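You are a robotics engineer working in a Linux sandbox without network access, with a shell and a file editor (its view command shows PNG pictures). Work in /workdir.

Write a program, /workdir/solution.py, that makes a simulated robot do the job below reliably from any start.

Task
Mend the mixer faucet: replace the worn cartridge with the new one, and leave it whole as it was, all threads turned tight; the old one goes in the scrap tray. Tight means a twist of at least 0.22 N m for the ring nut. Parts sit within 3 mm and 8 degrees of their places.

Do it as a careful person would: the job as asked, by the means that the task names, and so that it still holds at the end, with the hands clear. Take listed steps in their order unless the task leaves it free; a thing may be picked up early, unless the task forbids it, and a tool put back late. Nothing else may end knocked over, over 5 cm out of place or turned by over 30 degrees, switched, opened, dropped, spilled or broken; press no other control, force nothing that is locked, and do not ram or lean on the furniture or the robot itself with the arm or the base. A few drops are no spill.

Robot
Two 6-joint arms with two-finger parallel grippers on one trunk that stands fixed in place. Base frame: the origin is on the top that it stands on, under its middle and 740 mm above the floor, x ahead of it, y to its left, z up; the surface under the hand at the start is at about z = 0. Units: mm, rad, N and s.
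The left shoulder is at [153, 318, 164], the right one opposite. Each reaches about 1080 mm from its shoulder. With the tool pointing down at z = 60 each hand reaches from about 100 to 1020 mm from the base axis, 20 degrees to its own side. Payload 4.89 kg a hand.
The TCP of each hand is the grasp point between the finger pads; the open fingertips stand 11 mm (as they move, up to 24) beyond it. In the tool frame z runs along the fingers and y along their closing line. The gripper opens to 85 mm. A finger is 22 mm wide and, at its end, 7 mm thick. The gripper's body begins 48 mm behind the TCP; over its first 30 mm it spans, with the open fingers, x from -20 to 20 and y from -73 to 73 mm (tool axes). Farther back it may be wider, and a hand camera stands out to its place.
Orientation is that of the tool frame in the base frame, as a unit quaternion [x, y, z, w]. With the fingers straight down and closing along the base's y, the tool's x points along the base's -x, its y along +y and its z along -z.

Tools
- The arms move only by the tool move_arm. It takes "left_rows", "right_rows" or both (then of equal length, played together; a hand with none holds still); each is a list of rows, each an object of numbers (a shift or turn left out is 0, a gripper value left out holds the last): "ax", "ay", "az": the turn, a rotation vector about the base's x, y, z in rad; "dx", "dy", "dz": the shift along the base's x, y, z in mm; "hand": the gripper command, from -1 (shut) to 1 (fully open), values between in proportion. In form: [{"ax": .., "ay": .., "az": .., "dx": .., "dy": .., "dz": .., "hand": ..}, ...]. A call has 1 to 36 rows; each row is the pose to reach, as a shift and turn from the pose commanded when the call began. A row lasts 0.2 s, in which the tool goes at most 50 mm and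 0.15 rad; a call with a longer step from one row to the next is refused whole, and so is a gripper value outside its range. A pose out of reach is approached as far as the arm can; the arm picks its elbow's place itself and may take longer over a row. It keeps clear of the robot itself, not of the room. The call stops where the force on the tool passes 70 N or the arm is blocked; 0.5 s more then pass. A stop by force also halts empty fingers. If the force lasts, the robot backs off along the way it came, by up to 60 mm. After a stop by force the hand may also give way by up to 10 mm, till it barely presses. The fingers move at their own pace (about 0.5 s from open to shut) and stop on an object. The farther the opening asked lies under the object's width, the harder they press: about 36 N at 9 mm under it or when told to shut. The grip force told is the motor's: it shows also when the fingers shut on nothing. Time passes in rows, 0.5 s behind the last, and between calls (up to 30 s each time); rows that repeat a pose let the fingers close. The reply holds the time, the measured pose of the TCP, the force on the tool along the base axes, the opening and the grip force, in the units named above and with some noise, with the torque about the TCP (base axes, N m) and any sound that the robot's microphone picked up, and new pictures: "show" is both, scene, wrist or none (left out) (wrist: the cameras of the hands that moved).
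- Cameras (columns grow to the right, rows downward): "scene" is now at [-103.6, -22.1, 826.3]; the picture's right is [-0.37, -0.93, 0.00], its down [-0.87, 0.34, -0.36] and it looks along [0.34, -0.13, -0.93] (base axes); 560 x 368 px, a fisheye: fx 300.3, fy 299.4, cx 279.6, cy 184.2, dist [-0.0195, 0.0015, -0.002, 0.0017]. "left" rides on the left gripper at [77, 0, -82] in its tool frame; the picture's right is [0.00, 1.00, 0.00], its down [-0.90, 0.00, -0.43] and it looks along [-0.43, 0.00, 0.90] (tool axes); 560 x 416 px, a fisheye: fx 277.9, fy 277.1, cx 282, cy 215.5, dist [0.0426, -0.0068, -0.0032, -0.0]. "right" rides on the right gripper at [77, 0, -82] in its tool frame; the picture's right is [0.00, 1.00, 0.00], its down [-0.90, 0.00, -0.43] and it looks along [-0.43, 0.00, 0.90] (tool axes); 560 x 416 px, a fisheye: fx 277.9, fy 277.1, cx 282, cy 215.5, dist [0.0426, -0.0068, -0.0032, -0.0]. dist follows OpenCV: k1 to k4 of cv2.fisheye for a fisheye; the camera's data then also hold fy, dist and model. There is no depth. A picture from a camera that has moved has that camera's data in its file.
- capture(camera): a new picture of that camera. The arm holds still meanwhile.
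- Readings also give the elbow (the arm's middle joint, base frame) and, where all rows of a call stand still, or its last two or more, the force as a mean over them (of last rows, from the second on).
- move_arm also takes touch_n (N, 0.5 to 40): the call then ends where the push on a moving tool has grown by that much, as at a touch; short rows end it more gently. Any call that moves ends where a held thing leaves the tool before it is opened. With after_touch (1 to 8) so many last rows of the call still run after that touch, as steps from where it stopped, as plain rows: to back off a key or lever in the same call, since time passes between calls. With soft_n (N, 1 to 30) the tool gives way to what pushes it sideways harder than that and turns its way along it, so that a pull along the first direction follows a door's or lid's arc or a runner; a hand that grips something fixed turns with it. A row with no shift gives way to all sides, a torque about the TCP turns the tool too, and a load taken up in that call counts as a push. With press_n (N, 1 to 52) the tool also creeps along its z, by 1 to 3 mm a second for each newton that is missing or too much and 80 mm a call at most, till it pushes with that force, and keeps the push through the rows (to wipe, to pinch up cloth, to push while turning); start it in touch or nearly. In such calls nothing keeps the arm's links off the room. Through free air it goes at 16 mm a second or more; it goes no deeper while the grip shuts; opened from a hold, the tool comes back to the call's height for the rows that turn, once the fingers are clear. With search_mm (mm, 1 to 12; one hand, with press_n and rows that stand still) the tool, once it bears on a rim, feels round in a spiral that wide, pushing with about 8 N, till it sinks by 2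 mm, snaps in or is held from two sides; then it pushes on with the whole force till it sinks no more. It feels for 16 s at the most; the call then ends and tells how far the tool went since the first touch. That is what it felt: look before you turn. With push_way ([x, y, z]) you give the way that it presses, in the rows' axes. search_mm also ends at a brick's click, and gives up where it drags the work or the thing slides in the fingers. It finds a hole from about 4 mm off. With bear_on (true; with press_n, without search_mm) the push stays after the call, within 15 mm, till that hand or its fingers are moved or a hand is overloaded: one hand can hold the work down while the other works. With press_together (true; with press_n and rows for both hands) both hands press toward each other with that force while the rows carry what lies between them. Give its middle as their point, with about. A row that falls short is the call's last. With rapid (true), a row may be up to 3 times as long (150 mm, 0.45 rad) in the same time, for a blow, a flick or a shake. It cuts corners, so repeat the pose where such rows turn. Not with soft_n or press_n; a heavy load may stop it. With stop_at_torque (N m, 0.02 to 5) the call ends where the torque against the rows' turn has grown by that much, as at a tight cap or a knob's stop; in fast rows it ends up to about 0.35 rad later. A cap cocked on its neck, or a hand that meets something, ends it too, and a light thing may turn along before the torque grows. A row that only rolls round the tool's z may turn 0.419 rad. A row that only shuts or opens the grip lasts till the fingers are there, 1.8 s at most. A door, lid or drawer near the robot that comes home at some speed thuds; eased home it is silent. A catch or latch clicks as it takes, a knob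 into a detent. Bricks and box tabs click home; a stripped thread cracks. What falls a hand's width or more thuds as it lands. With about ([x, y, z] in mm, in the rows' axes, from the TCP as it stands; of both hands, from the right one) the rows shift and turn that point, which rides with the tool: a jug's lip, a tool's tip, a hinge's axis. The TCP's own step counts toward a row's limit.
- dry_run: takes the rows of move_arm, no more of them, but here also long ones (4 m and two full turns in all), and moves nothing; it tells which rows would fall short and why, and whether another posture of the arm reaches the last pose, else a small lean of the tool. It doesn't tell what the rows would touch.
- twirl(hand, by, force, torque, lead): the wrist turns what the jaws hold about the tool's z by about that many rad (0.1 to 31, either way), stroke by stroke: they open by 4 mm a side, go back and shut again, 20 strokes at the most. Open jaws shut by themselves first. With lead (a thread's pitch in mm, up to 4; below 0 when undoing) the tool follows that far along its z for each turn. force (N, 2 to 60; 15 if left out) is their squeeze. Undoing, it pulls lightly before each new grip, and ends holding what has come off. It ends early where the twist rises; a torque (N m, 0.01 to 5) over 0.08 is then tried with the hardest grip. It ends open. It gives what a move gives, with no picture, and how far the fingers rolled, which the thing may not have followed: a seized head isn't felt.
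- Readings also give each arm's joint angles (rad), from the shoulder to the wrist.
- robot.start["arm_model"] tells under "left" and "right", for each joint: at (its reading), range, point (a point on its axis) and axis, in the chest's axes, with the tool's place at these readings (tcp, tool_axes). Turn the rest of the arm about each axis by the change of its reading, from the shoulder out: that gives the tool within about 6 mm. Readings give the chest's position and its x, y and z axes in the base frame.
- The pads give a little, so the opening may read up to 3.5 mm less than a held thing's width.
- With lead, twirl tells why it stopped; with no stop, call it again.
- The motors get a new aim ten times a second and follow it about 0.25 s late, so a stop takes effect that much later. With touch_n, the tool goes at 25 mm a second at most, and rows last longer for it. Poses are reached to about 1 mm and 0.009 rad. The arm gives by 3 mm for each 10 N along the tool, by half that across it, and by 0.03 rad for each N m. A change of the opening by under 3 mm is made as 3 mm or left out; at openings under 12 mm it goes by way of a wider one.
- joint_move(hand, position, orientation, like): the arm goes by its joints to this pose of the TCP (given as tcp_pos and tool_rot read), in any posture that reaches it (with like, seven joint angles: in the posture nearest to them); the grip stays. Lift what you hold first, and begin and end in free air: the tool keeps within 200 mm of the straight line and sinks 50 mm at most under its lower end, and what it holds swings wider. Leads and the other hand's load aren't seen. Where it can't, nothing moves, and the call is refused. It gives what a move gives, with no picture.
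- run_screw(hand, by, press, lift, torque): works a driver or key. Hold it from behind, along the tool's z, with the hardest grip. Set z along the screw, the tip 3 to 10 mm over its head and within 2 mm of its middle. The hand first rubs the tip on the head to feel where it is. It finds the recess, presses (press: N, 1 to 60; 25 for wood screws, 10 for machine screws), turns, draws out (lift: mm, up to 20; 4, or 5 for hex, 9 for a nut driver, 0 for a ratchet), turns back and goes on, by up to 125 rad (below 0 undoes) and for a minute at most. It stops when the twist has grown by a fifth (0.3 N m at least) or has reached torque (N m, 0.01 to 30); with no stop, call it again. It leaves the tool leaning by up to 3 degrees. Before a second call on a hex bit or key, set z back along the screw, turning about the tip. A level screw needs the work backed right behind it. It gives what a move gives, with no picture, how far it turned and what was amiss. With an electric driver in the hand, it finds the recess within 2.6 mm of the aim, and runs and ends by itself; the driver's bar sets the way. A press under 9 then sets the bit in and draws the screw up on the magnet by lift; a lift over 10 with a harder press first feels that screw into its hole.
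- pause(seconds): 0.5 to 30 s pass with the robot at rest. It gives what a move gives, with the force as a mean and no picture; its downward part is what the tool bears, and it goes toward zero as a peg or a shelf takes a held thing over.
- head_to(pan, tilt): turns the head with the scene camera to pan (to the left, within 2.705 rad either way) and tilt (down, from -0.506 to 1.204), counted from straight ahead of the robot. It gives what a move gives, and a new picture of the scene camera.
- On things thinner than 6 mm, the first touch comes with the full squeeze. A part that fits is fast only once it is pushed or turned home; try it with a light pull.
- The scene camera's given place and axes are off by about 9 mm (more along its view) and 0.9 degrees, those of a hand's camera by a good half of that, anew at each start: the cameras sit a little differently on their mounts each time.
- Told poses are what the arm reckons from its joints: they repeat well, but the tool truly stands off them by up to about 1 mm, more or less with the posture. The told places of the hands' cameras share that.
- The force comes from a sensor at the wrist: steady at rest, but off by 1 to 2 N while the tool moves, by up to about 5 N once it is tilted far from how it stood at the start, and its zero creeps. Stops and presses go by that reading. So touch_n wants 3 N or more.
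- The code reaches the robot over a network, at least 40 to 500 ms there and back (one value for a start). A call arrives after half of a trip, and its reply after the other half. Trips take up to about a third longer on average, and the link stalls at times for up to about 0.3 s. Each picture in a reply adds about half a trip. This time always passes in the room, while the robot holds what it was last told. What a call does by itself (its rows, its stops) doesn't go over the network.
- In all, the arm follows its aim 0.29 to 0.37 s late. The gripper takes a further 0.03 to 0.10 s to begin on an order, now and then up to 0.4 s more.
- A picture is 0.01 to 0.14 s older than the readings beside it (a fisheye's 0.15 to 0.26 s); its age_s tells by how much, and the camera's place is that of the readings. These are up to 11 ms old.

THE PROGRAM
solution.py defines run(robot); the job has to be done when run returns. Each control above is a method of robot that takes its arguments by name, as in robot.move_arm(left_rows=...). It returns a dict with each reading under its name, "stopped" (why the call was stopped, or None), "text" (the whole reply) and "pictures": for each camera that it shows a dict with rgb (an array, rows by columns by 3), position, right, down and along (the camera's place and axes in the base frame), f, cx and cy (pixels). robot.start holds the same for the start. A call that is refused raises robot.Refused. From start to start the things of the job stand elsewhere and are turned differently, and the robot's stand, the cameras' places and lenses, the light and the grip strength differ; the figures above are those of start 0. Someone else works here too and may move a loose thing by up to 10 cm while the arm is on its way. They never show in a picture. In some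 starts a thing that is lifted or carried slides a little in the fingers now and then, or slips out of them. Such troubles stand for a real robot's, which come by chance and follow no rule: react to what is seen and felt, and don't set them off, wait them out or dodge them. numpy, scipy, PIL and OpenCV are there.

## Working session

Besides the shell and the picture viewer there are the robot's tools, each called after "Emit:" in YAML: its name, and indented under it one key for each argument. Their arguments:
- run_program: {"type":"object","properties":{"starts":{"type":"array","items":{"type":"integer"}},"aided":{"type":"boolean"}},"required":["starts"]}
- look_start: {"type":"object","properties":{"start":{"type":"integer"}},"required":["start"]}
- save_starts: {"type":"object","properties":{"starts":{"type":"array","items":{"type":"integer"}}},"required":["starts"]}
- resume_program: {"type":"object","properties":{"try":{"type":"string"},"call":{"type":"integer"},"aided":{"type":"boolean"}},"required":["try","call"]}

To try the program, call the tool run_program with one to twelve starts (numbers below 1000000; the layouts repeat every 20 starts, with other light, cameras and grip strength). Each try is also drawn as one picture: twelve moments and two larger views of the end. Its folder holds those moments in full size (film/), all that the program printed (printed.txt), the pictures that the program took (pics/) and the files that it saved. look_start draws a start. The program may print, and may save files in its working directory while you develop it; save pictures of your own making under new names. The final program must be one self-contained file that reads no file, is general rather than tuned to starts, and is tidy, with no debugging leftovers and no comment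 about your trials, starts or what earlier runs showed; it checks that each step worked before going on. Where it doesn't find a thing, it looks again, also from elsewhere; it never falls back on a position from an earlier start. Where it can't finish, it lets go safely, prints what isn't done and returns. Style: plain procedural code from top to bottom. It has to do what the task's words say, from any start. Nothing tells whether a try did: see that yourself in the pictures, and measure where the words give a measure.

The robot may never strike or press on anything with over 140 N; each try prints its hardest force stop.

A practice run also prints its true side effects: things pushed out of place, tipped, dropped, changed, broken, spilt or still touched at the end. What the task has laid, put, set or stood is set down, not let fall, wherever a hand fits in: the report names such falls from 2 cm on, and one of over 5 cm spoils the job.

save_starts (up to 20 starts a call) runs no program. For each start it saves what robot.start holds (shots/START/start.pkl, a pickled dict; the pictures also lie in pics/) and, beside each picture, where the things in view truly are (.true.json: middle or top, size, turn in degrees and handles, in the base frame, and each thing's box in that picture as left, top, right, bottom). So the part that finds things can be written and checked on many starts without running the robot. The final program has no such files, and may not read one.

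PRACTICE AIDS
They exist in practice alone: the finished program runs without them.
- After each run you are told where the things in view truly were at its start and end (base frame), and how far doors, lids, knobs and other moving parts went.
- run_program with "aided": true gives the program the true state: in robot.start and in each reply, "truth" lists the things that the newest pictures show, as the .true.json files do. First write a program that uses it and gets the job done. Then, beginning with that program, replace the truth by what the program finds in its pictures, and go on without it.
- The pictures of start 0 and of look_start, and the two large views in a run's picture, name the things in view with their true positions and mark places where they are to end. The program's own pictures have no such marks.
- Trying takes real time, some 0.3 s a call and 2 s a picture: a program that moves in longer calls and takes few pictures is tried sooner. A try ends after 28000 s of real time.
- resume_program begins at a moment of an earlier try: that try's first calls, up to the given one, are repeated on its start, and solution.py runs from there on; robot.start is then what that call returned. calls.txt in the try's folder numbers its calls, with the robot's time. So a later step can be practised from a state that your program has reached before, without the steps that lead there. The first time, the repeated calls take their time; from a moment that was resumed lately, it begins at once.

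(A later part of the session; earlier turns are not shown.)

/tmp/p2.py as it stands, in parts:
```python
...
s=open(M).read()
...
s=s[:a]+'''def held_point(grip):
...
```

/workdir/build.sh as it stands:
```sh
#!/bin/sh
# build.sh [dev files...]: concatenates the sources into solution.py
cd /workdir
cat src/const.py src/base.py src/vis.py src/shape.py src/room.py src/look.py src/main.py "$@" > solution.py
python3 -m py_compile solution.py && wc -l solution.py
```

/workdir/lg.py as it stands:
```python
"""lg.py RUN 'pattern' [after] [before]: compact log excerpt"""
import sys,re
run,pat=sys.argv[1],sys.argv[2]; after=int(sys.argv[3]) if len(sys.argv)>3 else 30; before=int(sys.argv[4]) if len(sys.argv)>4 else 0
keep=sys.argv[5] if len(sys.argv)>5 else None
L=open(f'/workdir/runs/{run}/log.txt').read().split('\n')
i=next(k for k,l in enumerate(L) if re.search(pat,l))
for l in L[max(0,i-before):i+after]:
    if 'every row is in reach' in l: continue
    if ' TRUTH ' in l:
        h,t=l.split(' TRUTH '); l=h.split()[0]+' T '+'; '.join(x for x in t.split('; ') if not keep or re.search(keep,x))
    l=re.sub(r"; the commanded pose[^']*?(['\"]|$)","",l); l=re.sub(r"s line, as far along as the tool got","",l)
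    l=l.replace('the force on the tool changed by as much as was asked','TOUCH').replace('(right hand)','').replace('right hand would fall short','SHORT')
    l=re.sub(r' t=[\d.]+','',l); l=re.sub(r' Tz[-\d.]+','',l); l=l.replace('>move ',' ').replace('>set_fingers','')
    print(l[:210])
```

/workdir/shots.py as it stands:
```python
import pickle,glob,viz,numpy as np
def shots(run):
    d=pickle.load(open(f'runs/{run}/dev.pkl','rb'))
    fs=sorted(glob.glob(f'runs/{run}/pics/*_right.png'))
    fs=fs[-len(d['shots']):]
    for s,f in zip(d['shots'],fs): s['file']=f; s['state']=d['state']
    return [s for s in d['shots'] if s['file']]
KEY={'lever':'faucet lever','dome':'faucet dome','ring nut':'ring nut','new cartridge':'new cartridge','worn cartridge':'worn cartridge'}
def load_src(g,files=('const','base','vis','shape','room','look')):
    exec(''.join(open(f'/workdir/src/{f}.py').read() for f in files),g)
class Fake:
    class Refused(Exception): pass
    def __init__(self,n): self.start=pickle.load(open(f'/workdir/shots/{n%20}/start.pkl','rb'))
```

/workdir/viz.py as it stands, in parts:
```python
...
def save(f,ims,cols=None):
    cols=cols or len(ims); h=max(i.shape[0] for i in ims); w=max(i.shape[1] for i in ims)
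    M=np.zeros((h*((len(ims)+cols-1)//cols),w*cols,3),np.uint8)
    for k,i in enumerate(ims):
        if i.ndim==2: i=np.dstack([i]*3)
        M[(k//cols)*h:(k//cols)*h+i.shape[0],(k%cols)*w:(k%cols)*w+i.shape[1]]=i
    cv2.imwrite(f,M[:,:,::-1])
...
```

```bash
cd /workdir; grep -c 'left holds' runs/022*/log.txt | tr '\n' ' '; grep -h -B12 -A28 'left holds' runs/022*/log.txt | grep -v 'every row' | sed 's/ t=[0-9.]*//; s/ Tz[-0-9.]*//' | cut -c1-190 | head -50; ./build.sh src/dev.py src/x_drop.py
```

```text
runs/022_start40/log.txt:0 runs/022_start41/log.txt:0 runs/022_start42/log.txt:0 runs/022_start43/log.txt:1 runs/022_start45/log.txt:1 runs/022_start46/log.txt:1 runs/022_start48/log.txt:1 runs/022_start50/log.txt:0 664 pick_up>close_on>squeeze>set_fingers [360.2, -56.5, 37.2] y-17.0 t0.4 F[-0.5, 0.4, -0.1] op24.8 
665 put_on>fetch>pick_up>move [359.9, -56.7, 116.8] y-17.0 t0.4 F[0.0, 0.6, -1.7] op24.8 
667 turn_lever_over>travel>travel>move [540.0, -150.2, 487.8] y-49.5 t-0.2 F[-0.3, 1.0, -1.4] op24.8 
668 put_on>fetch>turn_lever_over>move_left [539.9, -150.0, 487.7] y-49.5 t-0.2 F[-0.3, 0.8, -1.3] op24.8 ['LEFT [-20.3, 789.8, 449.6] op50.4 F[0.1, -1.0, -0.3]']
669 put_on>fetch>turn_lever_over>move_left [539.9, -149.7, 487.4] y-49.5 t-0.2 F[-0.3, 0.8, -1.6] op24.8 ['LEFT [300.7, 790.2, 450.6] op50.4 F[-0.8, -1.0, -0.4]']
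670 put_on>fetch>turn_lever_over>move_left [539.9, -149.7, 487.3] y-49.5 t-0.2 F[-0.2, 0.3, -1.5] op24.8 ['LEFT [479.6, 599.6, 449.6] op50.4 F[0.0, -0.1, -0.8]']
671 put_on>fetch>turn_lever_over>move_left [539.9, -149.7, 487.3] y-49.5 t-0.2 F[-0.5, 0.1, -1.5] op24.8 ['LEFT [559.8, 299.9, 470.6] op50.4 F[0.2, -0.7, -0.2]']
672 put_on>fetch>turn_lever_over>move_left [539.9, -149.7, 487.7] y-49.5 t-0.2 F[-0.3, 0.2, -1.5] op24.8 ['LEFT [441.3, -21.3, 462.4] op50.4 F[1.1, 1.8, 2.7]']
673 put_on>fetch>turn_lever_over>move_left [540.0, -149.8, 487.7] y-49.5 t-0.2 F[-0.3, 0.2, -1.5] op24.8 ['LEFT [442.0, -22.2, 450.9] op50.4 F[1.3, 1.8, 3.4]']
674 put_on>fetch>turn_lever_over>move_left [540.0, -149.9, 487.6] y-49.5 t-0.2 F[-0.6, 0.6, -1.5] op24.8 ['LEFT [487.0, -75.4, 460.0] op50.4 F[1.4, 1.3, 2.6]']
675 put_on>fetch>turn_lever_over [539.8, -149.8, 487.7] y-49.5 t-0.2 F[-0.9, 0.0, -1.7] op24.8 ['LEFT [487.1, -75.2, 460.0] op7.7 F[2.4, 1.4, 3.1]']
## left holds 7.70
676 put_on>fetch>turn_lever_over>set_fingers [539.9, -149.8, 487.6] y-49.5 t-0.3 F[-0.4, 0.6, 0.0] op80.1 
677 fetch>turn_lever_over>rise>move [539.9, -149.4, 552.7] y-49.5 t-0.3 F[-0.9, 0.3, 0.6] op80.1 
678 put_on>fetch>turn_lever_over>move_left [540.0, -149.4, 552.6] y-49.5 t-0.3 F[-0.8, 0.2, 0.6] op80.1 ['LEFT [485.8, -75.5, 462.7] op7.7 F[2.1, 1.3, 1.5]']
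679 put_on>fetch>turn_lever_over>move_left [540.0, -149.4, 552.6] y-49.5 t-0.3 F[-0.8, 0.4, 0.6] op80.1 ['LEFT [486.4, -75.4, 462.6] op7.7 F[1.6, 1.1, 1.0]']
680 put_on>fetch>turn_lever_over>move [546.3, -146.6, 552.8] y-50.1 t0.2 F[-0.8, -0.3, 0.5] op80.1 
681 fetch>turn_lever_over>descend>move [546.7, -146.2, 467.1] y-50.1 t0.3 F[-0.1, 0.8, 0.2] op80.1 
682 fetch>turn_lever_over>squeeze>set_fingers [546.5, -146.4, 467.4] y-50.1 t0.3 F[-0.9, -0.6, 0.6] op45.5 
683 put_on>fetch>turn_lever_over [546.7, -146.2, 466.7] y-50.2 t0.2 F[0.3, 0.8, -0.3] op45.5 ['LEFT [486.4, -75.1, 463.1] op50.0 F[1.2, 1.8, 2.2]']
684 put_on>fetch>turn_lever_over>move_left [546.6, -146.0, 466.7] y-50.2 t0.2 F[0.1, 0.9, -0.1] op45.5 ['LEFT [441.4, -22.0, 462.8] op50.0 F[1.2, 2.0, 2.9]']
685 put_on>fetch>turn_lever_over>move_left [546.7, -146.2, 466.7] y-50.2 t0.2 F[0.3, 0.9, -0.1] op45.5 ['LEFT [441.3, -21.7, 462.5] op50.0 F[1.9, 1.5, 2.5]']
686 put_on>fetch>turn_lever_over>move_left [546.9, -146.3, 466.7] y-50.2 t0.2 F[0.3, 1.2, -0.2] op45.5 ['LEFT [560.8, 300.2, 470.2] op50.0 F[-0.4, -0.5, -0.3]']
687 fetch>turn_lever_over>park_left_hand>move_left [546.7, -146.2, 466.7] y-50.2 t0.2 F[0.3, 1.2, -0.5] op45.5 ['LEFT [560.6, 299.9, 449.9] op50.0 F[0.1, -0.9, -0.3]']
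688 fetch>turn_lever_over>park_left_hand>move_left [546.7, -146.1, 466.7] y-50.2 t0.2 F[-0.1, 1.3, -0.5] op45.5 ['LEFT [479.7, 600.5, 450.0] op50.0 F[0.1, -1.1, -0.2]']
689 fetch>turn_lever_over>park_left_hand>move_left [546.7, -146.1, 466.7] y-50.2 t0.2 F[-0.5, 1.2, -0.6] op45.5 ['LEFT [299.3, 789.4, 450.1] op50.0 F[0.2, -0.4, -0.2]']
690 fetch>turn_lever_over>park_left_hand>move_left [546.7, -145.8, 466.7] y-50.2 t0.2 F[-0.4, 1.0, 0.1] op45.5 ['LEFT [-19.6, 790.3, 450.0] op50.0 F[0.5, -0.8, 0.0]']
693 set_down>travel>travel>move [399.0, -100.2, 69.8] y-0.3 t-0.0 F[0.1, 0.6, 0.4] op45.5 
694 set_down>touch_down>descend>move [399.6, -100.2, 26.4] y-0.2 t-0.1 F[-0.5, 0.3, -0.3] op45.5 ["stopped in row 11 (right hand): the force on the tool changed by as much as was asked; the 
## touch down 2.08
695 put_away>leave>let_go>set_fingers [399.9, -100.2, 27.4] y-0.2 t-0.1 F[0.0, 0.7, 0.3] op67.9 
696 put_away>leave>rise>move [399.1, -100.3, 199.9] y-0.3 t0.1 F[-0.1, 0.6, -0.9] op67.9 
699 look_from>travel>travel>move [400.0, -100.0, 199.8] y0.2 t-0.0 F[-0.2, 0.2, 0.5] op85.0 
700 leave>locate>inspect>look_from TRUTH newcart [370.0, 80.0, 126.0] 89.0/0; faucleve [361.0, -100.0, 13.0] -91.0/0; ringnut [370.0, 80.0, 121.0] -129.0/0; faucdome [370.0, 80.0, 124.0] -83
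## sight lever [[0.90 399.99 -100.51 0.00 -0.01 upright]]
--
399 pick_up>close_on>squeeze>set_fingers [186.2, 124.5, 23.8] y-42.6 t0.4 F[0.5, 1.6, 0.6] op46.0 
400 put_on>fetch>pick_up>move [186.4, 125.0, 103.8] y-42.6 t0.4 F[0.3, 1.5, -1.8] op46.0 
402 turn_lever_over>travel>travel>move [540.2, -150.3, 474.1] y-49.9 t-0.2 F[0.6, 1.2, -1.5] op46.0 
403 put_on>fetch>turn_lever_over>move_left [539.9, -150.1, 474.1] y-49.9 t-0.2 F[0.5, 1.1, -1.5] op46.0 ['LEFT [-19.8, 790.6, 450.3] op50.4 F[0.2, -0.5, -0.6]']
404 put_on>fetch>turn_lever_over>move_left [539.9, -150.1, 474.2] y-49.9 t-0.2 F[0.1, 1.1, -1.3] op46.0 ['LEFT [299.8, 789.2, 449.9] op50.4 F[-0.5, -0.8, -1.0]']
405 put_on>fetch>turn_lever_over>move_left [539.8, -150.4, 474.2] y-50.1 t-0.2 F[0.2, 1.2, -1.4] op46.0 ['LEFT [480.1, 600.0, 449.5] op50.4 F[-0.3, -0.8, -0.4]']
406 put_on>fetch>turn_lever_over>move_left [539.9, -150.2, 474.1] y-50.1 t-0.2 F[-0.3, 1.2, -1.3] op46.0 ['LEFT [559.2, 300.0, 470.5] op50.4 F[0.0, -0.5, -0.8]']
407 put_on>fetch>turn_lever_over>move_left [539.9, -150.4, 474.1] y-50.1 t-0.2 F[0.2, 1.2, -0.9] op46.0 ['LEFT [435.7, -25.6, 455.0] op50.4 F[-2.4, -0.1, -3.5]']
408 put_on>fetch>turn_lever_over>move_left [539.9, -150.1, 474.1] y-49.9 t-0.2 F[-0.1, 1.1, -1.0] op46.0 ['LEFT [436.0, -25.6, 454.7] op50.4 F[-3.0, -0.6, -3.9]']
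409 put_on>fetch>turn_lever_over>move_left [539.9, -150.5, 474.1] y-50.1 t-0.2 F[0.1, 0.9, -1.1] op46.0 ['LEFT [480.1, -79.3, 455.4] op50.4 F[-2.3, -0.2, -3.3]']
410 put_on>fetch>turn_lever_over [539.9, -150.0, 474.4] y-49.9 t-0.1 F[0.2, 1.1, -0.4] op46.0 ['LEFT [480.1, -79.3, 455.0] op7.6 F[-2.6, -0.3, -3.3]']
## left holds 7.60
411 put_on>fetch>turn_lever_over>set_fingers [539.9, -150.1, 474.3] y-49.9 t-0.1 F[0.1, 0.8, 0.2] op80.0 
412 fetch>turn_lever_over>rise>move [539.7, -150.2, 539.2] y-49.9 t-0.4 F[0.1, 1.1, -0.5] op80.0 
1489 solution.py
```

Emit:
run_program:
  starts: [40,42,45,50,51,52,53,54,55,56,57,59]
  aided: true

```text
start 40: the program ran to its end; ended at 1005 s after 709 calls; force stops 0; side effects: mx scrap was pushed out of place; mx worn was dropped, not set down; picture: runs/023_start40/film.png
truly, at the start (base frame, mm): new cartridge middle [98.0, 8.0, 36.0], turned -36.0 degrees; faucet lever middle [232.0, 180.0, 156.0], turned -90.0 degrees; faucet dome middle [270.0, 180.0, 124.0], turned -90.0 degrees; scrap top [300.0, -20.0, 4.0], turned -90.0 degrees; leaflet middle [556.0, 459.0, 133.0], turned -99.0 degrees; scrap tray middle [300.0, -20.0, 11.0], turned -90.0 degrees
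truly, at the end (base frame, mm): new cartridge middle [98.0, 8.0, 36.0], turned -36.0 degrees; faucet lever middle [446.0, 125.0, 13.0], turned -90.0 degrees; ring nut middle [388.0, 90.0, 8.0], turned 20.0 degrees; faucet dome middle [387.0, 211.0, 19.0], turned -39.0 degrees; worn cartridge middle [210.0, -6.0, 26.0], turned 39.0 degrees; scrap top [215.0, 39.0, 16.0], turned 130.0 degrees; scrap tray middle [214.0, 38.0, 23.0], turned 130.0 degrees
Trying again: deliberate drop of the lever
Trying again: deliberate drop of the dome
Trying again: deliberate drop of the ring nut
Trying again: deliberate drop of the worn cartridge
Trying again: the tray was not found
Trying again: the tray was not found
Trying again: the tray was not found
Trying again: the tray was not found
Trying again: the tray was not found
Trying again: the tray was not found
Stopped, as the tray was not found. Not done: remove the worn cartridge, fit the new cartridge, fit the ring nut, fit the dome, fit the lever, check the tray.
Trying again: the tray was not found
Trying again: the tray was not found
Trying again: the tray was not found
Trying again: the tray was not found
Trying again: the tray was not found
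Trying again: the tray was not found
Trying again: the tray was not found

start 42: the program ran to its end; ended at 1328 s after 747 calls; force stops 0; side effects: mx worn was dropped, not set down; mx lever was dropped, not set down; mx nut was dropped, not set down; mx cartridge was dropped, not set down; picture: runs/023_start42/film.png
truly, at the start (base frame, mm): new cartridge middle [84.0, -15.0, 36.0], turned 176.0 degrees; faucet lever middle [232.0, 80.0, 156.0], turned -90.0 degrees; faucet dome middle [270.0, 80.0, 124.0], turned -90.0 degrees; scrap top [300.0, -120.0, 4.0], turned -90.0 degrees; leaflet middle [487.0, 216.0, 133.0], turned -70.0 degrees
truly, at the end (base frame, mm): new cartridge middle [270.0, 80.0, 126.0], turned 89.0 degrees; faucet lever middle [232.0, 80.0, 156.0], turned -91.0 degrees; faucet dome middle [270.0, 80.0, 124.0], turned -141.0 degrees; worn cartridge middle [300.0, -112.0, 21.0], turned -71.0 degrees; scrap top [304.0, -124.0, 4.0], turned -91.0 degrees; scrap tray middle [304.0, -124.0, 11.0], turned -91.0 degrees
Trying again: deliberate drop of the ring nut
Trying again: deliberate drop of the worn cartridge
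Trying again: deliberate drop of the new cartridge
Trying again: the ring nut caught on something or slipped out of the fingers
Trying again: deliberate drop of the dome
Trying again: deliberate drop of the lever
The faucet is mended.

start 45: the program ran to its end; ended at 809 s after 538 calls; force stops 0; side effects: mx lever was dropped, not set down; mx worn was dropped, not set down; mx nut was dropped, not set down; picture: runs/023_start45/film.png
truly, at the start (base frame, mm): new cartridge middle [300.0, -124.0, 36.0], turned 176.0 degrees; faucet lever middle [332.0, 30.0, 156.0], turned -90.0 degrees; faucet dome middle [370.0, 30.0, 124.0], turned -90.0 degrees; scrap top [400.0, -170.0, 4.0], turned -90.0 degrees; leaflet middle [604.0, 165.0, 133.0], turned -79.0 degrees
truly, at the end (base frame, mm): new cartridge middle [370.0, 30.0, 126.0], turned 90.0 degrees; faucet lever middle [332.0, 30.0, 156.0], turned -90.0 degrees; faucet dome middle [370.0, 30.0, 124.0], turned -57.0 degrees; worn cartridge middle [402.0, -169.0, 21.0], turned -90.0 degrees; scrap top [400.0, -170.0, 4.0], turned -90.0 degrees; scrap tray middle [400.0, -170.0, 11.0], turned -90.0 degrees
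Trying again: deliberate drop of the lever
Trying again: deliberate drop of the ring nut
Trying again: deliberate drop of the worn cartridge
Trying again: the fingers missed the ring nut
Trying again: deliberate drop of the dome
The faucet is mended.

start 50: the program ran to its end; ended at 493 s after 300 calls; force stops 0; side effects: none; picture: runs/023_start50/film.png
truly, at the start (base frame, mm): new cartridge middle [254.0, -77.0, 36.0], turned 133.0 degrees; faucet lever middle [282.0, 180.0, 156.0], turned -90.0 degrees; faucet dome middle [320.0, 180.0, 124.0], turned -90.0 degrees; scrap top [228.0, 28.0, 4.0], turned -179.0 degrees; leaflet middle [543.0, 437.0, 133.0], turned -71.0 degrees
truly, at the end (base frame, mm): new cartridge middle [608.0, -374.0, 17.0], turned -2.0 degrees; faucet lever middle [635.0, 129.0, 13.0], turned -93.0 degrees; ring nut middle [400.0, -20.0, 8.0], turned -26.0 degrees; faucet dome middle [430.0, 98.0, 19.0], turned -157.0 degrees; worn cartridge middle [228.0, 29.0, 40.0], turned -112.0 degrees; scrap top [228.0, 28.0, 4.0], turned -179.0 degrees
Trying again: deliberate drop of the lever
Trying again: deliberate drop of the dome
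Trying again: deliberate drop of the new cartridge
Trying again: the new cartridge caught on something or slipped out of the fingers
Trying again: the new cartridge caught on something or slipped out of the fingers
Trying again: something is in the way of the new cartridge
Trying again: something is in the way of the new cartridge
Trying again: something is in the way of the new cartridge
Trying again: something is in the way of the new cartridge
Stopped, as something is in the way of the new cartridge. Not done: fit the new cartridge, fit the ring nut, fit the dome, fit the lever, check the tray.
Trying again: something is in the way of the new cartridge
Trying again: something is in the way of the new cartridge
Trying again: something is in the way of the new cartridge
Trying again: the hand has no room at the new cartridge
Trying again: the hand has no room at the new cartridge
Trying again: the hand has no room at the new cartridge
Trying again: the hand has no room at the new cartridge

start 51: the program ran to its end; ended at 721 s after 431 calls; force stops 0; side effects: mx worn was dropped, not set down; picture: runs/023_start51/film.png
truly, at the start (base frame, mm): new cartridge middle [212.0, -105.0, 36.0], turned -63.0 degrees; faucet lever middle [332.0, 30.0, 156.0], turned -90.0 degrees; faucet dome middle [370.0, 30.0, 124.0], turned -90.0 degrees; scrap top [400.0, -170.0, 4.0], turned -90.0 degrees; leaflet middle [638.0, 85.0, 133.0], turned -96.0 degrees; scrap tray middle [400.0, -170.0, 11.0], turned -90.0 degrees
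truly, at the end (base frame, mm): new cartridge middle [370.0, 30.0, 126.0], turned -90.0 degrees; faucet lever middle [332.0, 31.0, 157.0], turned -90.0 degrees; faucet dome middle [370.0, 30.0, 124.0], turned 177.0 degrees; worn cartridge middle [406.0, -170.0, 40.0], turned -89.0 degrees; scrap top [400.0, -170.0, 4.0], turned -90.0 degrees; scrap tray middle [400.0, -170.0, 11.0], turned -90.0 degrees; leaflet middle [640.0, 85.0, 133.0], turned -96.0 degrees
Trying again: deliberate drop of the dome
Trying again: deliberate drop of the ring nut
Trying again: deliberate drop of the worn cartridge
Trying again: deliberate drop of the lever
The faucet is mended.

start 52: the program ran to its end; ended at 836 s after 503 calls; force stops 0; side effects: none; picture: runs/023_start52/film.png
truly, at the start (base frame, mm): new cartridge middle [100.0, 45.0, 36.0], turned 20.0 degrees; faucet lever middle [332.0, 130.0, 156.0], turned -90.0 degrees; faucet dome middle [370.0, 130.0, 124.0], turned -90.0 degrees; scrap top [400.0, -70.0, 4.0], turned -90.0 degrees; leaflet middle [610.0, 324.0, 133.0], turned -95.0 degrees; scrap tray middle [400.0, -70.0, 11.0], turned -90.0 degrees
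truly, at the end (base frame, mm): new cartridge middle [370.0, 130.0, 126.0], turned -91.0 degrees; faucet lever middle [332.0, 131.0, 156.0], turned -91.0 degrees; faucet dome middle [370.0, 130.0, 124.0], turned -90.0 degrees; worn cartridge middle [401.0, -67.0, 21.0], turned 1.0 degrees; scrap top [400.0, -70.0, 4.0], turned -90.0 degrees; scrap tray middle [400.0, -70.0, 11.0], turned -90.0 degrees
Trying again: deliberate drop of the worn cartridge
Trying again: deliberate drop of the ring nut
Trying again: deliberate drop of the lever
The faucet is mended.

start 53: the program ran to its end; ended at 786 s after 424 calls; force stops 0; side effects: none; picture: runs/023_start53/film.png
truly, at the start (base frame, mm): new cartridge middle [101.0, 96.0, 36.0], turned -119.0 degrees; faucet lever middle [182.0, 30.0, 156.0], turned -90.0 degrees; faucet dome middle [220.0, 30.0, 124.0], turned -90.0 degrees; scrap top [250.0, -170.0, 4.0], turned -90.0 degrees; leaflet middle [422.0, 206.0, 133.0], turned -94.0 degrees
truly, at the end (base frame, mm): new cartridge middle [220.0, 30.0, 126.0], turned -90.0 degrees; faucet lever middle [182.0, 30.0, 156.0], turned -90.0 degrees; faucet dome middle [220.0, 30.0, 124.0], turned -89.0 degrees; worn cartridge middle [250.0, -169.0, 21.0], turned -90.0 degrees; scrap top [249.0, -170.0, 4.0], turned -90.0 degrees; scrap tray middle [249.0, -170.0, 11.0], turned -90.0 degrees
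Trying again: deliberate drop of the ring nut
Trying again: deliberate drop of the worn cartridge
Trying again: the fingers missed the dome
The faucet is mended.

start 54: the program ran to its end; ended at 879 s after 532 calls; force stops 0; side effects: mx lever was dropped, not set down; mx cartridge was dropped, not set down; mx nut was dropped, not set down; picture: runs/023_start54/film.png
truly, at the start (base frame, mm): new cartridge middle [119.0, 11.0, 36.0], turned -53.0 degrees; faucet lever middle [282.0, 180.0, 156.0], turned -90.0 degrees; faucet dome middle [320.0, 180.0, 124.0], turned -90.0 degrees; scrap top [314.0, -26.0, 4.0], turned 13.0 degrees; scrap tray middle [314.0, -26.0, 11.0], turned 13.0 degrees; leaflet middle [597.0, 272.0, 133.0], turned -102.0 degrees
truly, at the end (base frame, mm): new cartridge middle [320.0, 180.0, 126.0], turned 89.0 degrees; faucet lever middle [283.0, 180.0, 157.0], turned -91.0 degrees; faucet dome middle [320.0, 180.0, 124.0], turned -156.0 degrees; worn cartridge middle [311.0, -28.0, 40.0], turned -112.0 degrees; scrap top [315.0, -28.0, 4.0], turned 14.0 degrees; scrap tray middle [315.0, -28.0, 11.0], turned 14.0 degrees
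Trying again: deliberate drop of the lever
Trying again: deliberate drop of the dome
Trying again: deliberate drop of the worn cartridge
Trying again: deliberate drop of the new cartridge
Trying again: deliberate drop of the ring nut
The faucet is mended.

start 55: the program ran to its end; ended at 1138 s after 620 calls; force stops 0; side effects: mx cartridge was dropped, not set down; mx lever was dropped, not set down; mx nut was dropped, not set down; picture: runs/023_start55/film.png
truly, at the start (base frame, mm): new cartridge middle [262.0, -183.0, 36.0], turned -95.0 degrees; faucet lever middle [332.0, 30.0, 156.0], turned -90.0 degrees; faucet dome middle [370.0, 30.0, 124.0], turned -90.0 degrees; scrap top [223.0, -18.0, 4.0], turned -140.0 degrees; leaflet middle [664.0, 213.0, 133.0], turned -82.0 degrees
truly, at the end (base frame, mm): new cartridge middle [370.0, 30.0, 126.0], turned 89.0 degrees; faucet lever middle [332.0, 30.0, 156.0], turned -91.0 degrees; faucet dome middle [370.0, 30.0, 124.0], turned 77.0 degrees; worn cartridge middle [226.0, -18.0, 40.0], turned -67.0 degrees; scrap top [223.0, -18.0, 4.0], turned -140.0 degrees; scrap tray middle [223.0, -18.0, 11.0], turned -140.0 degrees
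Trying again: deliberate drop of the lever
Trying again: deliberate drop of the dome
Trying again: deliberate drop of the ring nut
Trying again: deliberate drop of the new cartridge
Trying again: the fingers missed the new cartridge
Trying again: the hand was stopped on its way, or lost what it held
Trying again: the new cartridge caught on something or slipped out of the fingers
Trying again: the new cartridge caught on something or slipped out of the fingers
Trying again: the hand was stopped on its way, or lost what it held
The faucet is mended.

start 56: the program ran to its end; ended at 2297 s after 1253 calls; force stops 0; side effects: none; picture: runs/023_start56/film.png
truly, at the start (base frame, mm): new cartridge middle [131.0, -45.0, 36.0], turned -73.0 degrees; faucet lever middle [332.0, 80.0, 156.0], turned -90.0 degrees; faucet dome middle [370.0, 80.0, 124.0], turned -90.0 degrees; scrap top [400.0, -120.0, 4.0], turned -90.0 degrees; leaflet middle [646.0, 293.0, 133.0], turned -103.0 degrees; scrap tray middle [400.0, -120.0, 11.0], turned -90.0 degrees
truly, at the end (base frame, mm): 
Trying again: deliberate drop of the dome
Trying again: deliberate drop of the ring nut
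Trying again: deliberate drop of the new cartridge
Trying again: the ring nut would not stand
Trying again: the ring nut would not stand
Trying again: the ring nut would not stand
Trying again: the ring nut would not stand
Trying again: the ring nut would not stand
Trying again: the ring nut would not stand
Trying again: the ring nut would not stand
Stopped, as the ring nut would not stand. Not done: fit the ring nut, fit the dome, fit the lever, check the tray.

start 57: the program ran to its end; ended at 930 s after 616 calls; force stops 0; side effects: mx nut was dropped, not set down; mx lever was dropped, not set down; mx worn was dropped, not set down; picture: runs/023_start57/film.png
truly, at the start (base frame, mm): new cartridge middle [54.0, 127.0, 36.0], turned -110.0 degrees; faucet lever middle [182.0, 180.0, 156.0], turned -90.0 degrees; faucet dome middle [220.0, 180.0, 124.0], turned -90.0 degrees; scrap top [177.0, -11.0, 4.0], turned -85.0 degrees; leaflet middle [461.0, 480.0, 133.0], turned -99.0 degrees; scrap tray middle [177.0, -11.0, 11.0], turned -85.0 degrees
truly, at the end (base frame, mm): faucet lever middle [182.0, 180.0, 156.0], turned -90.0 degrees; faucet dome middle [220.0, 180.0, 124.0], turned -42.0 degrees; worn cartridge middle [175.0, -12.0, 21.0], turned -135.0 degrees; scrap top [177.0, -11.0, 4.0], turned -85.0 degrees; scrap tray middle [177.0, -11.0, 11.0], turned -85.0 degrees
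Trying again: deliberate drop of the dome
Trying again: deliberate drop of the ring nut
Trying again: deliberate drop of the worn cartridge
Trying again: the fingers missed the lever
Trying again: the lever caught on something or slipped out of the fingers
Trying again: the arm does not reach there
Trying again: the arm does not reach there
Trying again: deliberate drop of the lever
Trying again: the lever caught on something or slipped out of the fingers
The faucet is mended.

start 59: the program ran to its end; ended at 575 s after 350 calls; force stops 0; side effects: none; picture: runs/023_start59/film.png
truly, at the start (base frame, mm): new cartridge middle [64.0, -89.0, 36.0], turned -57.0 degrees; faucet lever middle [232.0, 80.0, 156.0], turned -90.0 degrees; faucet dome middle [270.0, 80.0, 124.0], turned -90.0 degrees; scrap top [300.0, -120.0, 4.0], turned -90.0 degrees; leaflet middle [534.0, 353.0, 133.0], turned -82.0 degrees
truly, at the end (base frame, mm): faucet lever middle [232.0, 80.0, 157.0], turned -90.0 degrees; faucet dome middle [270.0, 80.0, 124.0], turned -90.0 degrees; worn cartridge middle [299.0, -119.0, 25.0], turned -68.0 degrees; scrap top [298.0, -120.0, 4.0], turned -90.0 degrees; scrap tray middle [298.0, -120.0, 11.0], turned -90.0 degrees
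Trying again: deliberate drop of the worn cartridge
The faucet is mended.
```

```bash
cd /workdir; grep -l 'leant\|blocked' runs/023*/log.txt; python3 lg.py 023_start56 'DONE fit the new' 75 0 ringnut | grep -v 'dry_run\|reachable' | cut -c1-150 | head -42
```

```text
## DONE fit the new cartridge
279 look_from>travel>travel [458.4, 18.8, 200.4] y0.1 t-0.2 F[0.4, -0.6, 2.0] op85.2 
280 T 
## sight ring nut [[0.86 458.50 19.00 0.00 0.00 inverted]]
## grip ring nut [0.00 0 [-6.00 0.02 15.00] 47.58 69.58 False]
283 close_on>travel>travel [452.9, 19.2, 200.1] y0.1 t0.1 F[-0.3, -1.1, 1.4] op70.4 
284 fetch>pick_up>close_on [452.4, 19.4, 26.0] y-0.3 t0.2 F[0.3, -0.9, 1.2] op70.4 
285 pick_up>close_on>squeeze [453.1, 19.8, 31.2] y-0.5 t-0.0 F[-1.2, -0.9, 12.6] op52.1 
286 close_on>squeeze>ease>nudge [453.0, 19.5, 31.4] y-0.3 t0.0 F[1.6, -0.8, 3.6] op52.1 
287 pick_up>close_on>squeeze [452.8, 19.5, 31.4] y-0.3 t0.1 F[1.2, -0.7, 3.8] op52.1 
288 close_on>squeeze>ease>nudge [452.0, 19.2, 31.6] y-0.3 t0.2 F[0.9, -0.8, 1.5] op52.1 
289 put_on>fetch>pick_up [452.6, 18.5, 110.7] y-0.3 t0.1 F[-0.2, -1.2, -0.4] op52.1 
292 set_down>travel>travel [203.5, -59.8, 70.6] y0.1 t-0.1 F[-0.3, -0.7, 0.6] op52.1 
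293 set_down>touch_down>descend [204.1, -59.1, 31.1] y0.1 t-0.2 F[0.3, 0.1, 2.8] op52.1 ["stopped in row 11 : TOUCH"]
294 set_down>touch_down>descend [204.1, -59.2, 31.1] y0.1 t-0.1 F[0.4, -0.1, 2.1] op52.1 ["stopped in row 2 : TOUCH"]
## touch down 5.91
295 put_away>leave>let_go [204.0, -59.2, 31.1] y0.1 t-0.1 F[-0.1, -1.1, 1.3] op74.1 
296 put_away>leave>rise [203.2, -59.6, 200.2] y0.1 t-0.1 F[0.1, -1.1, 0.7] op74.1 
299 look_from>travel>travel [210.6, -60.1, 199.6] y0.1 t-0.1 F[0.3, -1.1, 1.7] op85.2 
300 T ringnut [210.0, -57.0, 8.0] -169.0/180
## sight ring nut [[0.90 210.00 -57.50 0.00 0.00 inverted]]
303 look_from>travel>travel [209.9, -57.8, 200.2] y0.1 t0.2 F[0.1, -0.8, 1.7] op85.2 
304 T ringnut [210.0, -57.0, 8.0] -169.0/180
## sight ring nut [[0.90 210.00 -58.00 0.00 0.00 inverted]]
## grip ring nut [0.00 0 [0.00 0.00 16.00] 48 70 True]
307 close_on>travel>travel [210.1, -57.7, 200.3] y-0.3 t0.2 F[-0.2, -1.2, 1.8] op70.1 
308 fetch>pick_up>close_on [209.8, -57.9, 27.4] y-0.1 t-0.2 F[-0.4, -1.1, 1.7] op70.1 
309 pick_up>close_on>squeeze [210.6, -57.6, 30.8] y-0.1 t-0.3 F[-0.2, -1.0, 11.5] op52.4 
310 close_on>squeeze>ease>nudge [210.0, -57.9, 31.1] y0.0 t-0.3 F[0.2, -0.8, 2.4] op52.4 
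311 pick_up>close_on>squeeze [209.9, -57.9, 31.1] y0.0 t-0.2 F[0.0, -1.3, 2.6] op52.4 
312 put_on>fetch>pick_up [209.7, -58.4, 111.0] y-0.1 t-0.2 F[0.0, -1.3, -0.1] op52.4 
315 set_down>travel>travel [210.3, -60.0, 70.8] y0.0 t-0.0 F[0.0, -1.0, 0.5] op52.4 
316 set_down>touch_down>descend [210.8, -59.0, 31.1] y-0.0 t-0.1 F[0.5, 0.4, 1.7] op52.4 ["stopped in row 10 : TOUCH"]
317 set_down>touch_down>descend [210.6, -59.1, 31.1] y-0.0 t-0.1 F[0.2, -0.8, 1.9] op52.4 ["stopped in row 2 : TOUCH"]
## touch down 4.50
318 put_away>leave>let_go [210.6, -59.1, 31.1] y-0.0 t-0.1 F[0.1, -1.0, 1.4] op74.4 
319 put_away>leave>rise [209.8, -60.0, 199.9] y-0.0 t-0.1 F[-0.1, -0.9, 0.8] op74.4 
322 look_from>travel>travel [210.6, -59.4, 200.0] y-0.0 t0.1 F[0.1, -0.9, 1.5] op85.2 
323 T ringnut [210.0, -57.0, 8.0] -172.0/180
## sight ring nut [[0.89 209.50 -57.50 0.00 0.00 inverted]]
326 look_from>travel>travel [208.9, -57.8, 200.3] y0.0 t-0.0 F[-0.6, -1.0, 1.7] op85.2 
327 T ringnut [210.0, -57.0, 8.0] -172.0/180
```

```bash
cd /workdir; python3 lg.py 023_start40 'DROP worn' 44 0 'worn|tray' | grep -v 'dry_run\|reachable' | cut -c1-170 | tail -22; echo; python3 lg.py 023_start50 'DROP new' 120 0 newcart | grep -v 'dry_run\|reachable\|look_from\|feel_top\|let_go\|free_hand' | cut -c1-170 | head -44
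```

```text
## top worn cartridge -8.47
232 take_off>feel_top>rise [269.4, 179.6, 235.4] y179.5 t-0.3 F[0.6, 0.0, -0.3] op0.0 
233 take_off>free_hand>let_go [269.4, 179.5, 235.3] y179.5 t-0.2 F[0.4, 0.4, -0.1] op21.9 
236 look_from>travel>travel [296.7, -23.1, 330.1] y165.2 t0.0 F[0.5, 0.3, 0.4] op84.9 
237 T worncart [330.0, -71.0, 26.0] 85.0/81; scratray [303.0, -21.0, 11.0] -90.0/0
240 look_from>travel>travel [440.4, -200.1, 420.0] y0.0 t-0.1 F[0.3, 0.6, 0.2] op84.9 
241 T worncart [330.0, -71.0, 26.0] 85.0/81
## candidate worn cartridge 0.66 [306.50 -70.50 4.00 0.15 lying]
244 look_from>travel>travel [305.9, -70.2, 200.1] y0.0 t-0.0 F[0.8, 0.0, 0.4] op84.9 
245 T worncart [330.0, -71.0, 26.0] 85.0/81; scratray [303.0, -21.0, 11.0] -90.0/0
## sight worn cartridge [[0.80 332.50 -72.50 4.00 -3.17 lying]]
248 look_from>travel>travel [332.7, -72.9, 200.0] y0.0 t-0.0 F[0.6, 0.3, 0.0] op84.9 
249 T worncart [330.0, -71.0, 26.0] 85.0/81; scratray [303.0, -21.0, 11.0] -90.0/0
## sight worn cartridge [[0.80 332.00 -72.50 4.00 -3.18 lying]]
## grip worn cartridge [-0.04 0 [20.00 0.00 17.50] 35.00 57.00 True]
252 close_on>travel>travel [312.0, -71.2, 199.8] y-2.3 t0.1 F[0.9, -0.3, 0.4] op56.7 
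253 remove>pick_up>close_on [312.2, -71.3, 35.1] y-2.3 t0.1 F[0.7, -0.1, 0.3] op56.7 
254 pick_up>close_on>squeeze [312.1, -71.4, 35.3] y-2.3 t-0.0 F[0.4, -0.1, 2.1] op37.2 
255 remove>pick_up [311.3, -72.1, 114.6] y-2.3 t0.1 F[0.8, 0.5, -1.4] op37.2 
258 look_from>travel>travel [300.5, -22.9, 329.5] y-0.2 t-0.2 F[1.3, 0.3, -1.3] op37.2 
259 T worncart [317.0, -21.0, 321.0] 85.0/81; scratray [292.0, 29.0, 308.0] -90.0/2
262 look_from>travel>travel [439.9, -199.8, 420.6] y0.2 t0.0 F[0.6, 0.4, -1.3] op37.2 

## DROP new cartridge [293.80 77.50 234.40 0.11 0.08]
199 put_on>lower_on>travel [293.8, 77.4, 234.4] y6.3 t4.6 F[0.1, -0.2, 1.1] op32.8 ['heard: thud']
200 put_on>lower_on>travel [293.8, 77.4, 234.4] y6.3 t4.7 F[0.2, -0.4, 1.0] op0.0 
## MISHAP deliberate drop of the new cartridge
## top new cartridge -7.57
210 T newcart [194.0, 113.0, 17.0] 50.0/90
214 T newcart [194.0, 113.0, 17.0] 50.0/90
## candidate new cartridge 0.67 [193.50 112.50 0.00 -0.65 lying]
218 T newcart [194.0, 113.0, 17.0] 50.0/90
## sight new cartridge [[0.84 193.50 113.00 0.00 -0.67 lying]]
222 T newcart [194.0, 113.0, 17.0] 50.0/90
## sight new cartridge [[0.83 193.50 113.00 0.00 -0.67 lying]]
## grip new cartridge [0.90 0 [0.00 6.00 30.00] 72.00 80 False]
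225 close_on>travel>travel [197.5, 118.0, 200.3] y51.6 t-0.0 F[0.1, -0.5, 1.7] op80.1 
226 fetch>pick_up>close_on [196.8, 117.2, 35.8] y51.6 t-0.1 F[0.4, -0.1, 0.9] op80.1 
227 pick_up>close_on>squeeze [196.8, 117.2, 35.9] y51.6 t-0.0 F[-0.1, -0.4, 2.2] op71.5 
228 pick_up>close_on>squeeze [196.8, 117.2, 35.9] y51.6 t-0.0 F[0.0, -0.4, 1.9] op71.5 
229 put_on>fetch>pick_up [196.8, 117.0, 102.7] y51.6 t-0.1 F[-0.6, -0.6, 1.1] op62.0 ['stopped in row 7 : the held thing left the tool]
## MISHAP the new cartridge caught on something or slipped out of the fingers
## top new cartridge -8.57
239 T newcart [197.0, 150.0, 17.0] 0.0/90
243 T newcart [197.0, 150.0, 17.0] 0.0/90
## candidate new cartridge 0.74 [197.00 149.00 0.00 -1.62 lying]
247 T newcart [197.0, 150.0, 17.0] 0.0/90
## sight new cartridge [[0.80 196.00 149.00 0.00 -1.53 lying]]
251 T newcart [197.0, 150.0, 17.0] 0.0/90
## sight new cartridge [[0.80 195.50 149.50 0.00 -1.52 lying]]
## grip new cartridge [1.62 0 [20.00 0.00 17.50] 35.00 57.00 True]
254 close_on>travel>travel [196.9, 129.6, 200.3] y93.2 t-0.2 F[0.0, -0.6, 1.2] op57.2 
255 fetch>pick_up>close_on [196.6, 129.4, 30.4] y92.8 t-0.2 F[-0.1, 0.3, 1.2] op57.2 
256 pick_up>close_on>squeeze [196.6, 129.4, 30.5] y92.8 t-0.2 F[0.1, -0.1, 1.1] op34.8 
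257 put_on>fetch>pick_up [195.1, 128.7, 85.5] y93.1 t0.6 F[0.1, -0.2, 0.3] op34.3 ["stopped in row 7 : TOUCH"]
## MISHAP the new cartridge caught on something or slipped out of the fingers
260 set_down>travel>travel [531.0, 0.5, 75.6] y89.5 t-0.6 F[-0.4, 0.0, 0.7] op34.1 
261 set_down>touch_down>descend [531.7, 0.9, 63.8] y89.5 t-0.7 F[-0.1, 0.1, 2.4] op34.1 ["stopped in row 5 : TOUCH"]
262 set_down>touch_down>descend [531.6, 0.9, 63.8] y89.5 t-0.6 F[0.3, 0.2, 2.2] op34.1 ["stopped in row 2 : TOUCH"]
## touch down 33.10
## MISHAP something is in the way of the new cartridge
265 set_down>travel>travel [308.8, -130.4, 75.7] y89.8 t0.0 F[-0.6, 0.2, 0.1] op34.1 
266 set_down>touch_down>descend [309.9, -130.0, 63.9] y89.9 t-0.1 F[-0.1, 0.7, 2.0] op34.1 ["stopped in row 5 : TOUCH"]
267 set_down>touch_down>descend [309.9, -129.9, 63.9] y89.9 t-0.1 F[0.2, 0.2, 1.5] op34.1 ["stopped in row 2 : TOUCH"]
## touch down 33.20
## MISHAP something is in the way of the new cartridge
270 set_down>travel>travel [469.6, -130.4, 75.4] y89.9 t0.0 F[-0.2, 0.0, 0.8] op34.1 
```

```bash
cd /workdir; grep -h 'regrip_nut>squeeze>set_fingers' runs/02[023]*/log.txt | grep -o 'op[0-9.]*' | sort | uniq -c | tr '\n' ' '; echo; for r in runs/02[23]*; do grep -A6 '## grip ring nut' $r/log.txt | grep -h '## grip\|close_on>squeeze>set' | sed 's/.*## grip ring nut/G/; s/.*set_fingers t=[0-9.]* //' | cut -c1-80 | paste - - | head -3 | sed "s/^/${r:5} /"; done | cut -c1-170; python3 - <<'EOF'
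from shots import *
from PIL import Image
S=shots('023_start56'); o=Image.new('RGB',(1200,600))
for k,c in enumerate((280,304)):
    sh=next(s for s in S if s['call']==c)
    o.paste(Image.open(sh['file']).crop((242,120,322,200)).resize((600,600),Image.BICUBIC),(600*k,0))
o.save('tmp/m.png')
EOF
```

```text
      8 op47.1      51 op47.2       9 op47.3       8 op47.4      48 op47.5      61 op47.6      66 op47.7 
022_start41 G [2.36 0 [0.00 0.00 12.00] 47.40 69.40 True]	[532.9, -121.8, 24.6] y134.9 t0.1 F[-0.1, 0.0, -0.2] Tz-0.01 op47.6 
022_start43 G [0.00 0 [0.00 0.00 16.00] 48 70 True]	[492.9, -157.1, 27.5] y0.3 t-0.2 F[0.2, 0.3, 0.8] Tz0.01 op47.6 
022_start43 G [0.00 0 [0.00 0.00 16.00] 48 70 True]	[527.1, -132.0, 27.4] y-0.3 t-0.5 F[-0.3, -0.5, 0.7] Tz0.00 op47.6 
022_start43 G [0.00 0 [0.00 0.00 12.00] 47.40 69.40 True]	[510.5, -131.8, 24.0] y0.1 t0.1 F[-1.2, 0.2, 0.7] Tz0.01 op47.2 
022_start45 G [0.00 0 [0.00 0.00 16.00] 48 70 True]	[627.4, -307.0, 27.7] y0.3 t0.0 F[-0.1, 0.3, -0.2] Tz-0.01 op47.7 
022_start45 G [0.00 0 [0.00 0.00 12.00] 47.40 69.40 True]	[519.3, -299.6, 23.3] y-0.3 t-0.0 F[-0.4, 0.7, -0.3] Tz0.01 op47.7 
022_start46 G [0.00 0 [0.00 0.00 12.00] 47.40 69.40 True]	[249.3, -49.0, 23.1] y-0.2 t0.1 F[0.0, 0.0, 0.2] Tz0.02 op47.7 
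022_start48 G [0.00 0 [0.00 0.00 12.00] 47.40 69.40 True]	[447.7, -19.9, 22.8] y0.0 t-0.1 F[-0.6, -0.4, 0.6] Tz0.00 op47.6 
022_start48 G [0.39 0 [0.00 0.00 12.00] 47.40 69.40 True]	[417.4, 28.4, 23.3] y22.5 t0.0 F[-0.6, -0.3, 0.0] Tz0.00 op47.6 
022_start50 G [0.00 0 [0.00 0.00 12.00] 47.40 69.40 True]	[399.4, -0.5, 23.6] y-0.1 t-0.1 F[0.0, -0.3, 1.3] Tz-0.01 op47.5 
023_start42 G [2.36 -0.35 [-0.00 -0.00 15.00] 48.00 70.00 False]	[71.6, -67.7, 29.0] y135.1 t-20.0 F[-0.8, 0.5, 0.7] Tz0.05 op47.4 
023_start42 [71.6, -67.7, 29.0] y135.1 t-20.0 F[-0.8, 0.5, 0.7] Tz0.06 op47.4 	G [3.14 -0.35 [6.00 -0.02 15.00] 47.58 57.58 False]
023_start42 [84.1, -70.3, 29.4] y180.1 t-20.0 F[0.6, 0.2, 1.3] Tz0.08 op47.4 	[84.1, -70.3, 29.4] y180.1 t-20.0 F[0.9, 0.0, 0.7] Tz0.06 op47.4 
023_start45 G [0.00 0 [0.00 0.00 16.00] 48 70 True]	[569.6, -218.7, 27.9] y-0.2 t0.1 F[-0.4, 0.3, 0.5] Tz-0.01 op47.2 
023_start45 G [-0.79 0 [0.00 0.00 12.00] 47.40 69.40 True]	[240.5, -120.3, 24.0] y-45.0 t-0.2 F[-0.1, 0.5, -0.4] Tz0.01 op37.2 
023_start45 G [0.79 0 [0.00 0.00 12.00] 47.40 69.40 True]	[276.3, -51.9, 23.7] y44.9 t0.3 F[0.6, 1.2, -0.6] Tz0.00 op47.2 
023_start51 G [0.39 0 [0.00 0.00 12.00] 47.40 69.40 True]	[465.1, -61.3, 23.8] y22.6 t-0.0 F[0.0, 0.5, 1.0] Tz0.03 op47.2 
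023_start52 G [0.00 0 [0.00 0.00 12.00] 47.40 69.40 True]	[549.8, -129.9, 23.7] y0.0 t0.2 F[-0.1, 0.2, 0.2] Tz-0.01 op47.5 
023_start52 G [0.00 0 [0.00 0.00 12.00] 47.40 69.40 True]	[512.4, -90.2, 24.0] y0.3 t0.2 F[0.1, 0.7, 0.0] Tz0.01 op47.5 
023_start53 G [0.00 0 [0.00 0.00 16.00] 48 70 True]	[324.8, -226.6, 28.0] y0.2 t-0.0 F[0.2, 0.1, 0.3] Tz0.00 op47.1 
023_start53 G [-1.57 0 [0.00 0.00 12.00] 47.40 69.40 True]	[530.7, -229.5, 22.9] y-90.2 t-0.2 F[-0.1, 0.1, 0.4] Tz0.01 op47.7 
023_start54 G [0.00 0 [0.00 0.00 12.00] 47.40 69.40 True]	[487.4, -49.3, 23.7] y0.1 t-0.3 F[0.1, 0.9, 0.6] Tz0.00 op47.7 
023_start54 G [0.00 0 [0.00 0.00 12.00] 47.40 69.40 True]	[503.0, -134.4, 23.6] y0.1 t-0.0 F[0.5, 1.2, 0.6] Tz-0.02 op47.7 
023_start55 G [0.00 0 [0.00 0.00 16.00] 48 70 True]	[414.8, 247.0, 27.1] y0.0 t-0.0 F[-0.9, 0.3, 0.8] Tz0.00 op47.7 
023_start55 G [0.00 0 [0.00 0.00 12.00] 47.40 69.40 True]	[288.7, -151.4, 24.0] y-0.1 t-0.3 F[-0.6, 0.0, 0.8] Tz0.01 op47.7 
023_start56 G [0.00 0 [-6.00 0.02 15.00] 47.58 69.58 False]	[453.1, 19.8, 31.2] y-0.5 t-0.0 F[-1.2, -0.9, 12.6] Tz-0.02 op52.1 
023_start56 [452.8, 19.5, 31.4] y-0.3 t0.1 F[1.2, -0.7, 3.8] Tz0.05 op52.1 	G [0.00 0 [0.00 0.00 16.00] 48 70 True]
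023_start56 [210.6, -57.6, 30.8] y-0.1 t-0.3 F[-0.2, -1.0, 11.5] Tz0.00 op52.4 	[209.9, -57.9, 31.1] y0.0 t-0.2 F[0.0, -1.3, 2.6] Tz0.02 op52.4 
023_start57 G [0.00 0 [0.00 0.00 16.00] 48 70 True]	[301.0, 15.3, 27.2] y-0.5 t-0.0 F[0.0, -0.5, 0.9] Tz0.01 op47.6 
023_start57 G [-0.79 0 [0.00 0.00 12.00] 47.40 69.40 True]	[318.9, 17.3, 23.4] y-45.4 t-0.0 F[-0.1, -0.7, 1.2] Tz0.01 op47.2 
023_start59 G [2.36 0 [0.00 0.00 12.00] 47.40 69.40 True]	[571.2, -90.1, 24.0] y134.7 t-0.0 F[-0.2, -0.4, 0.1] Tz0.02 op47.5 
```

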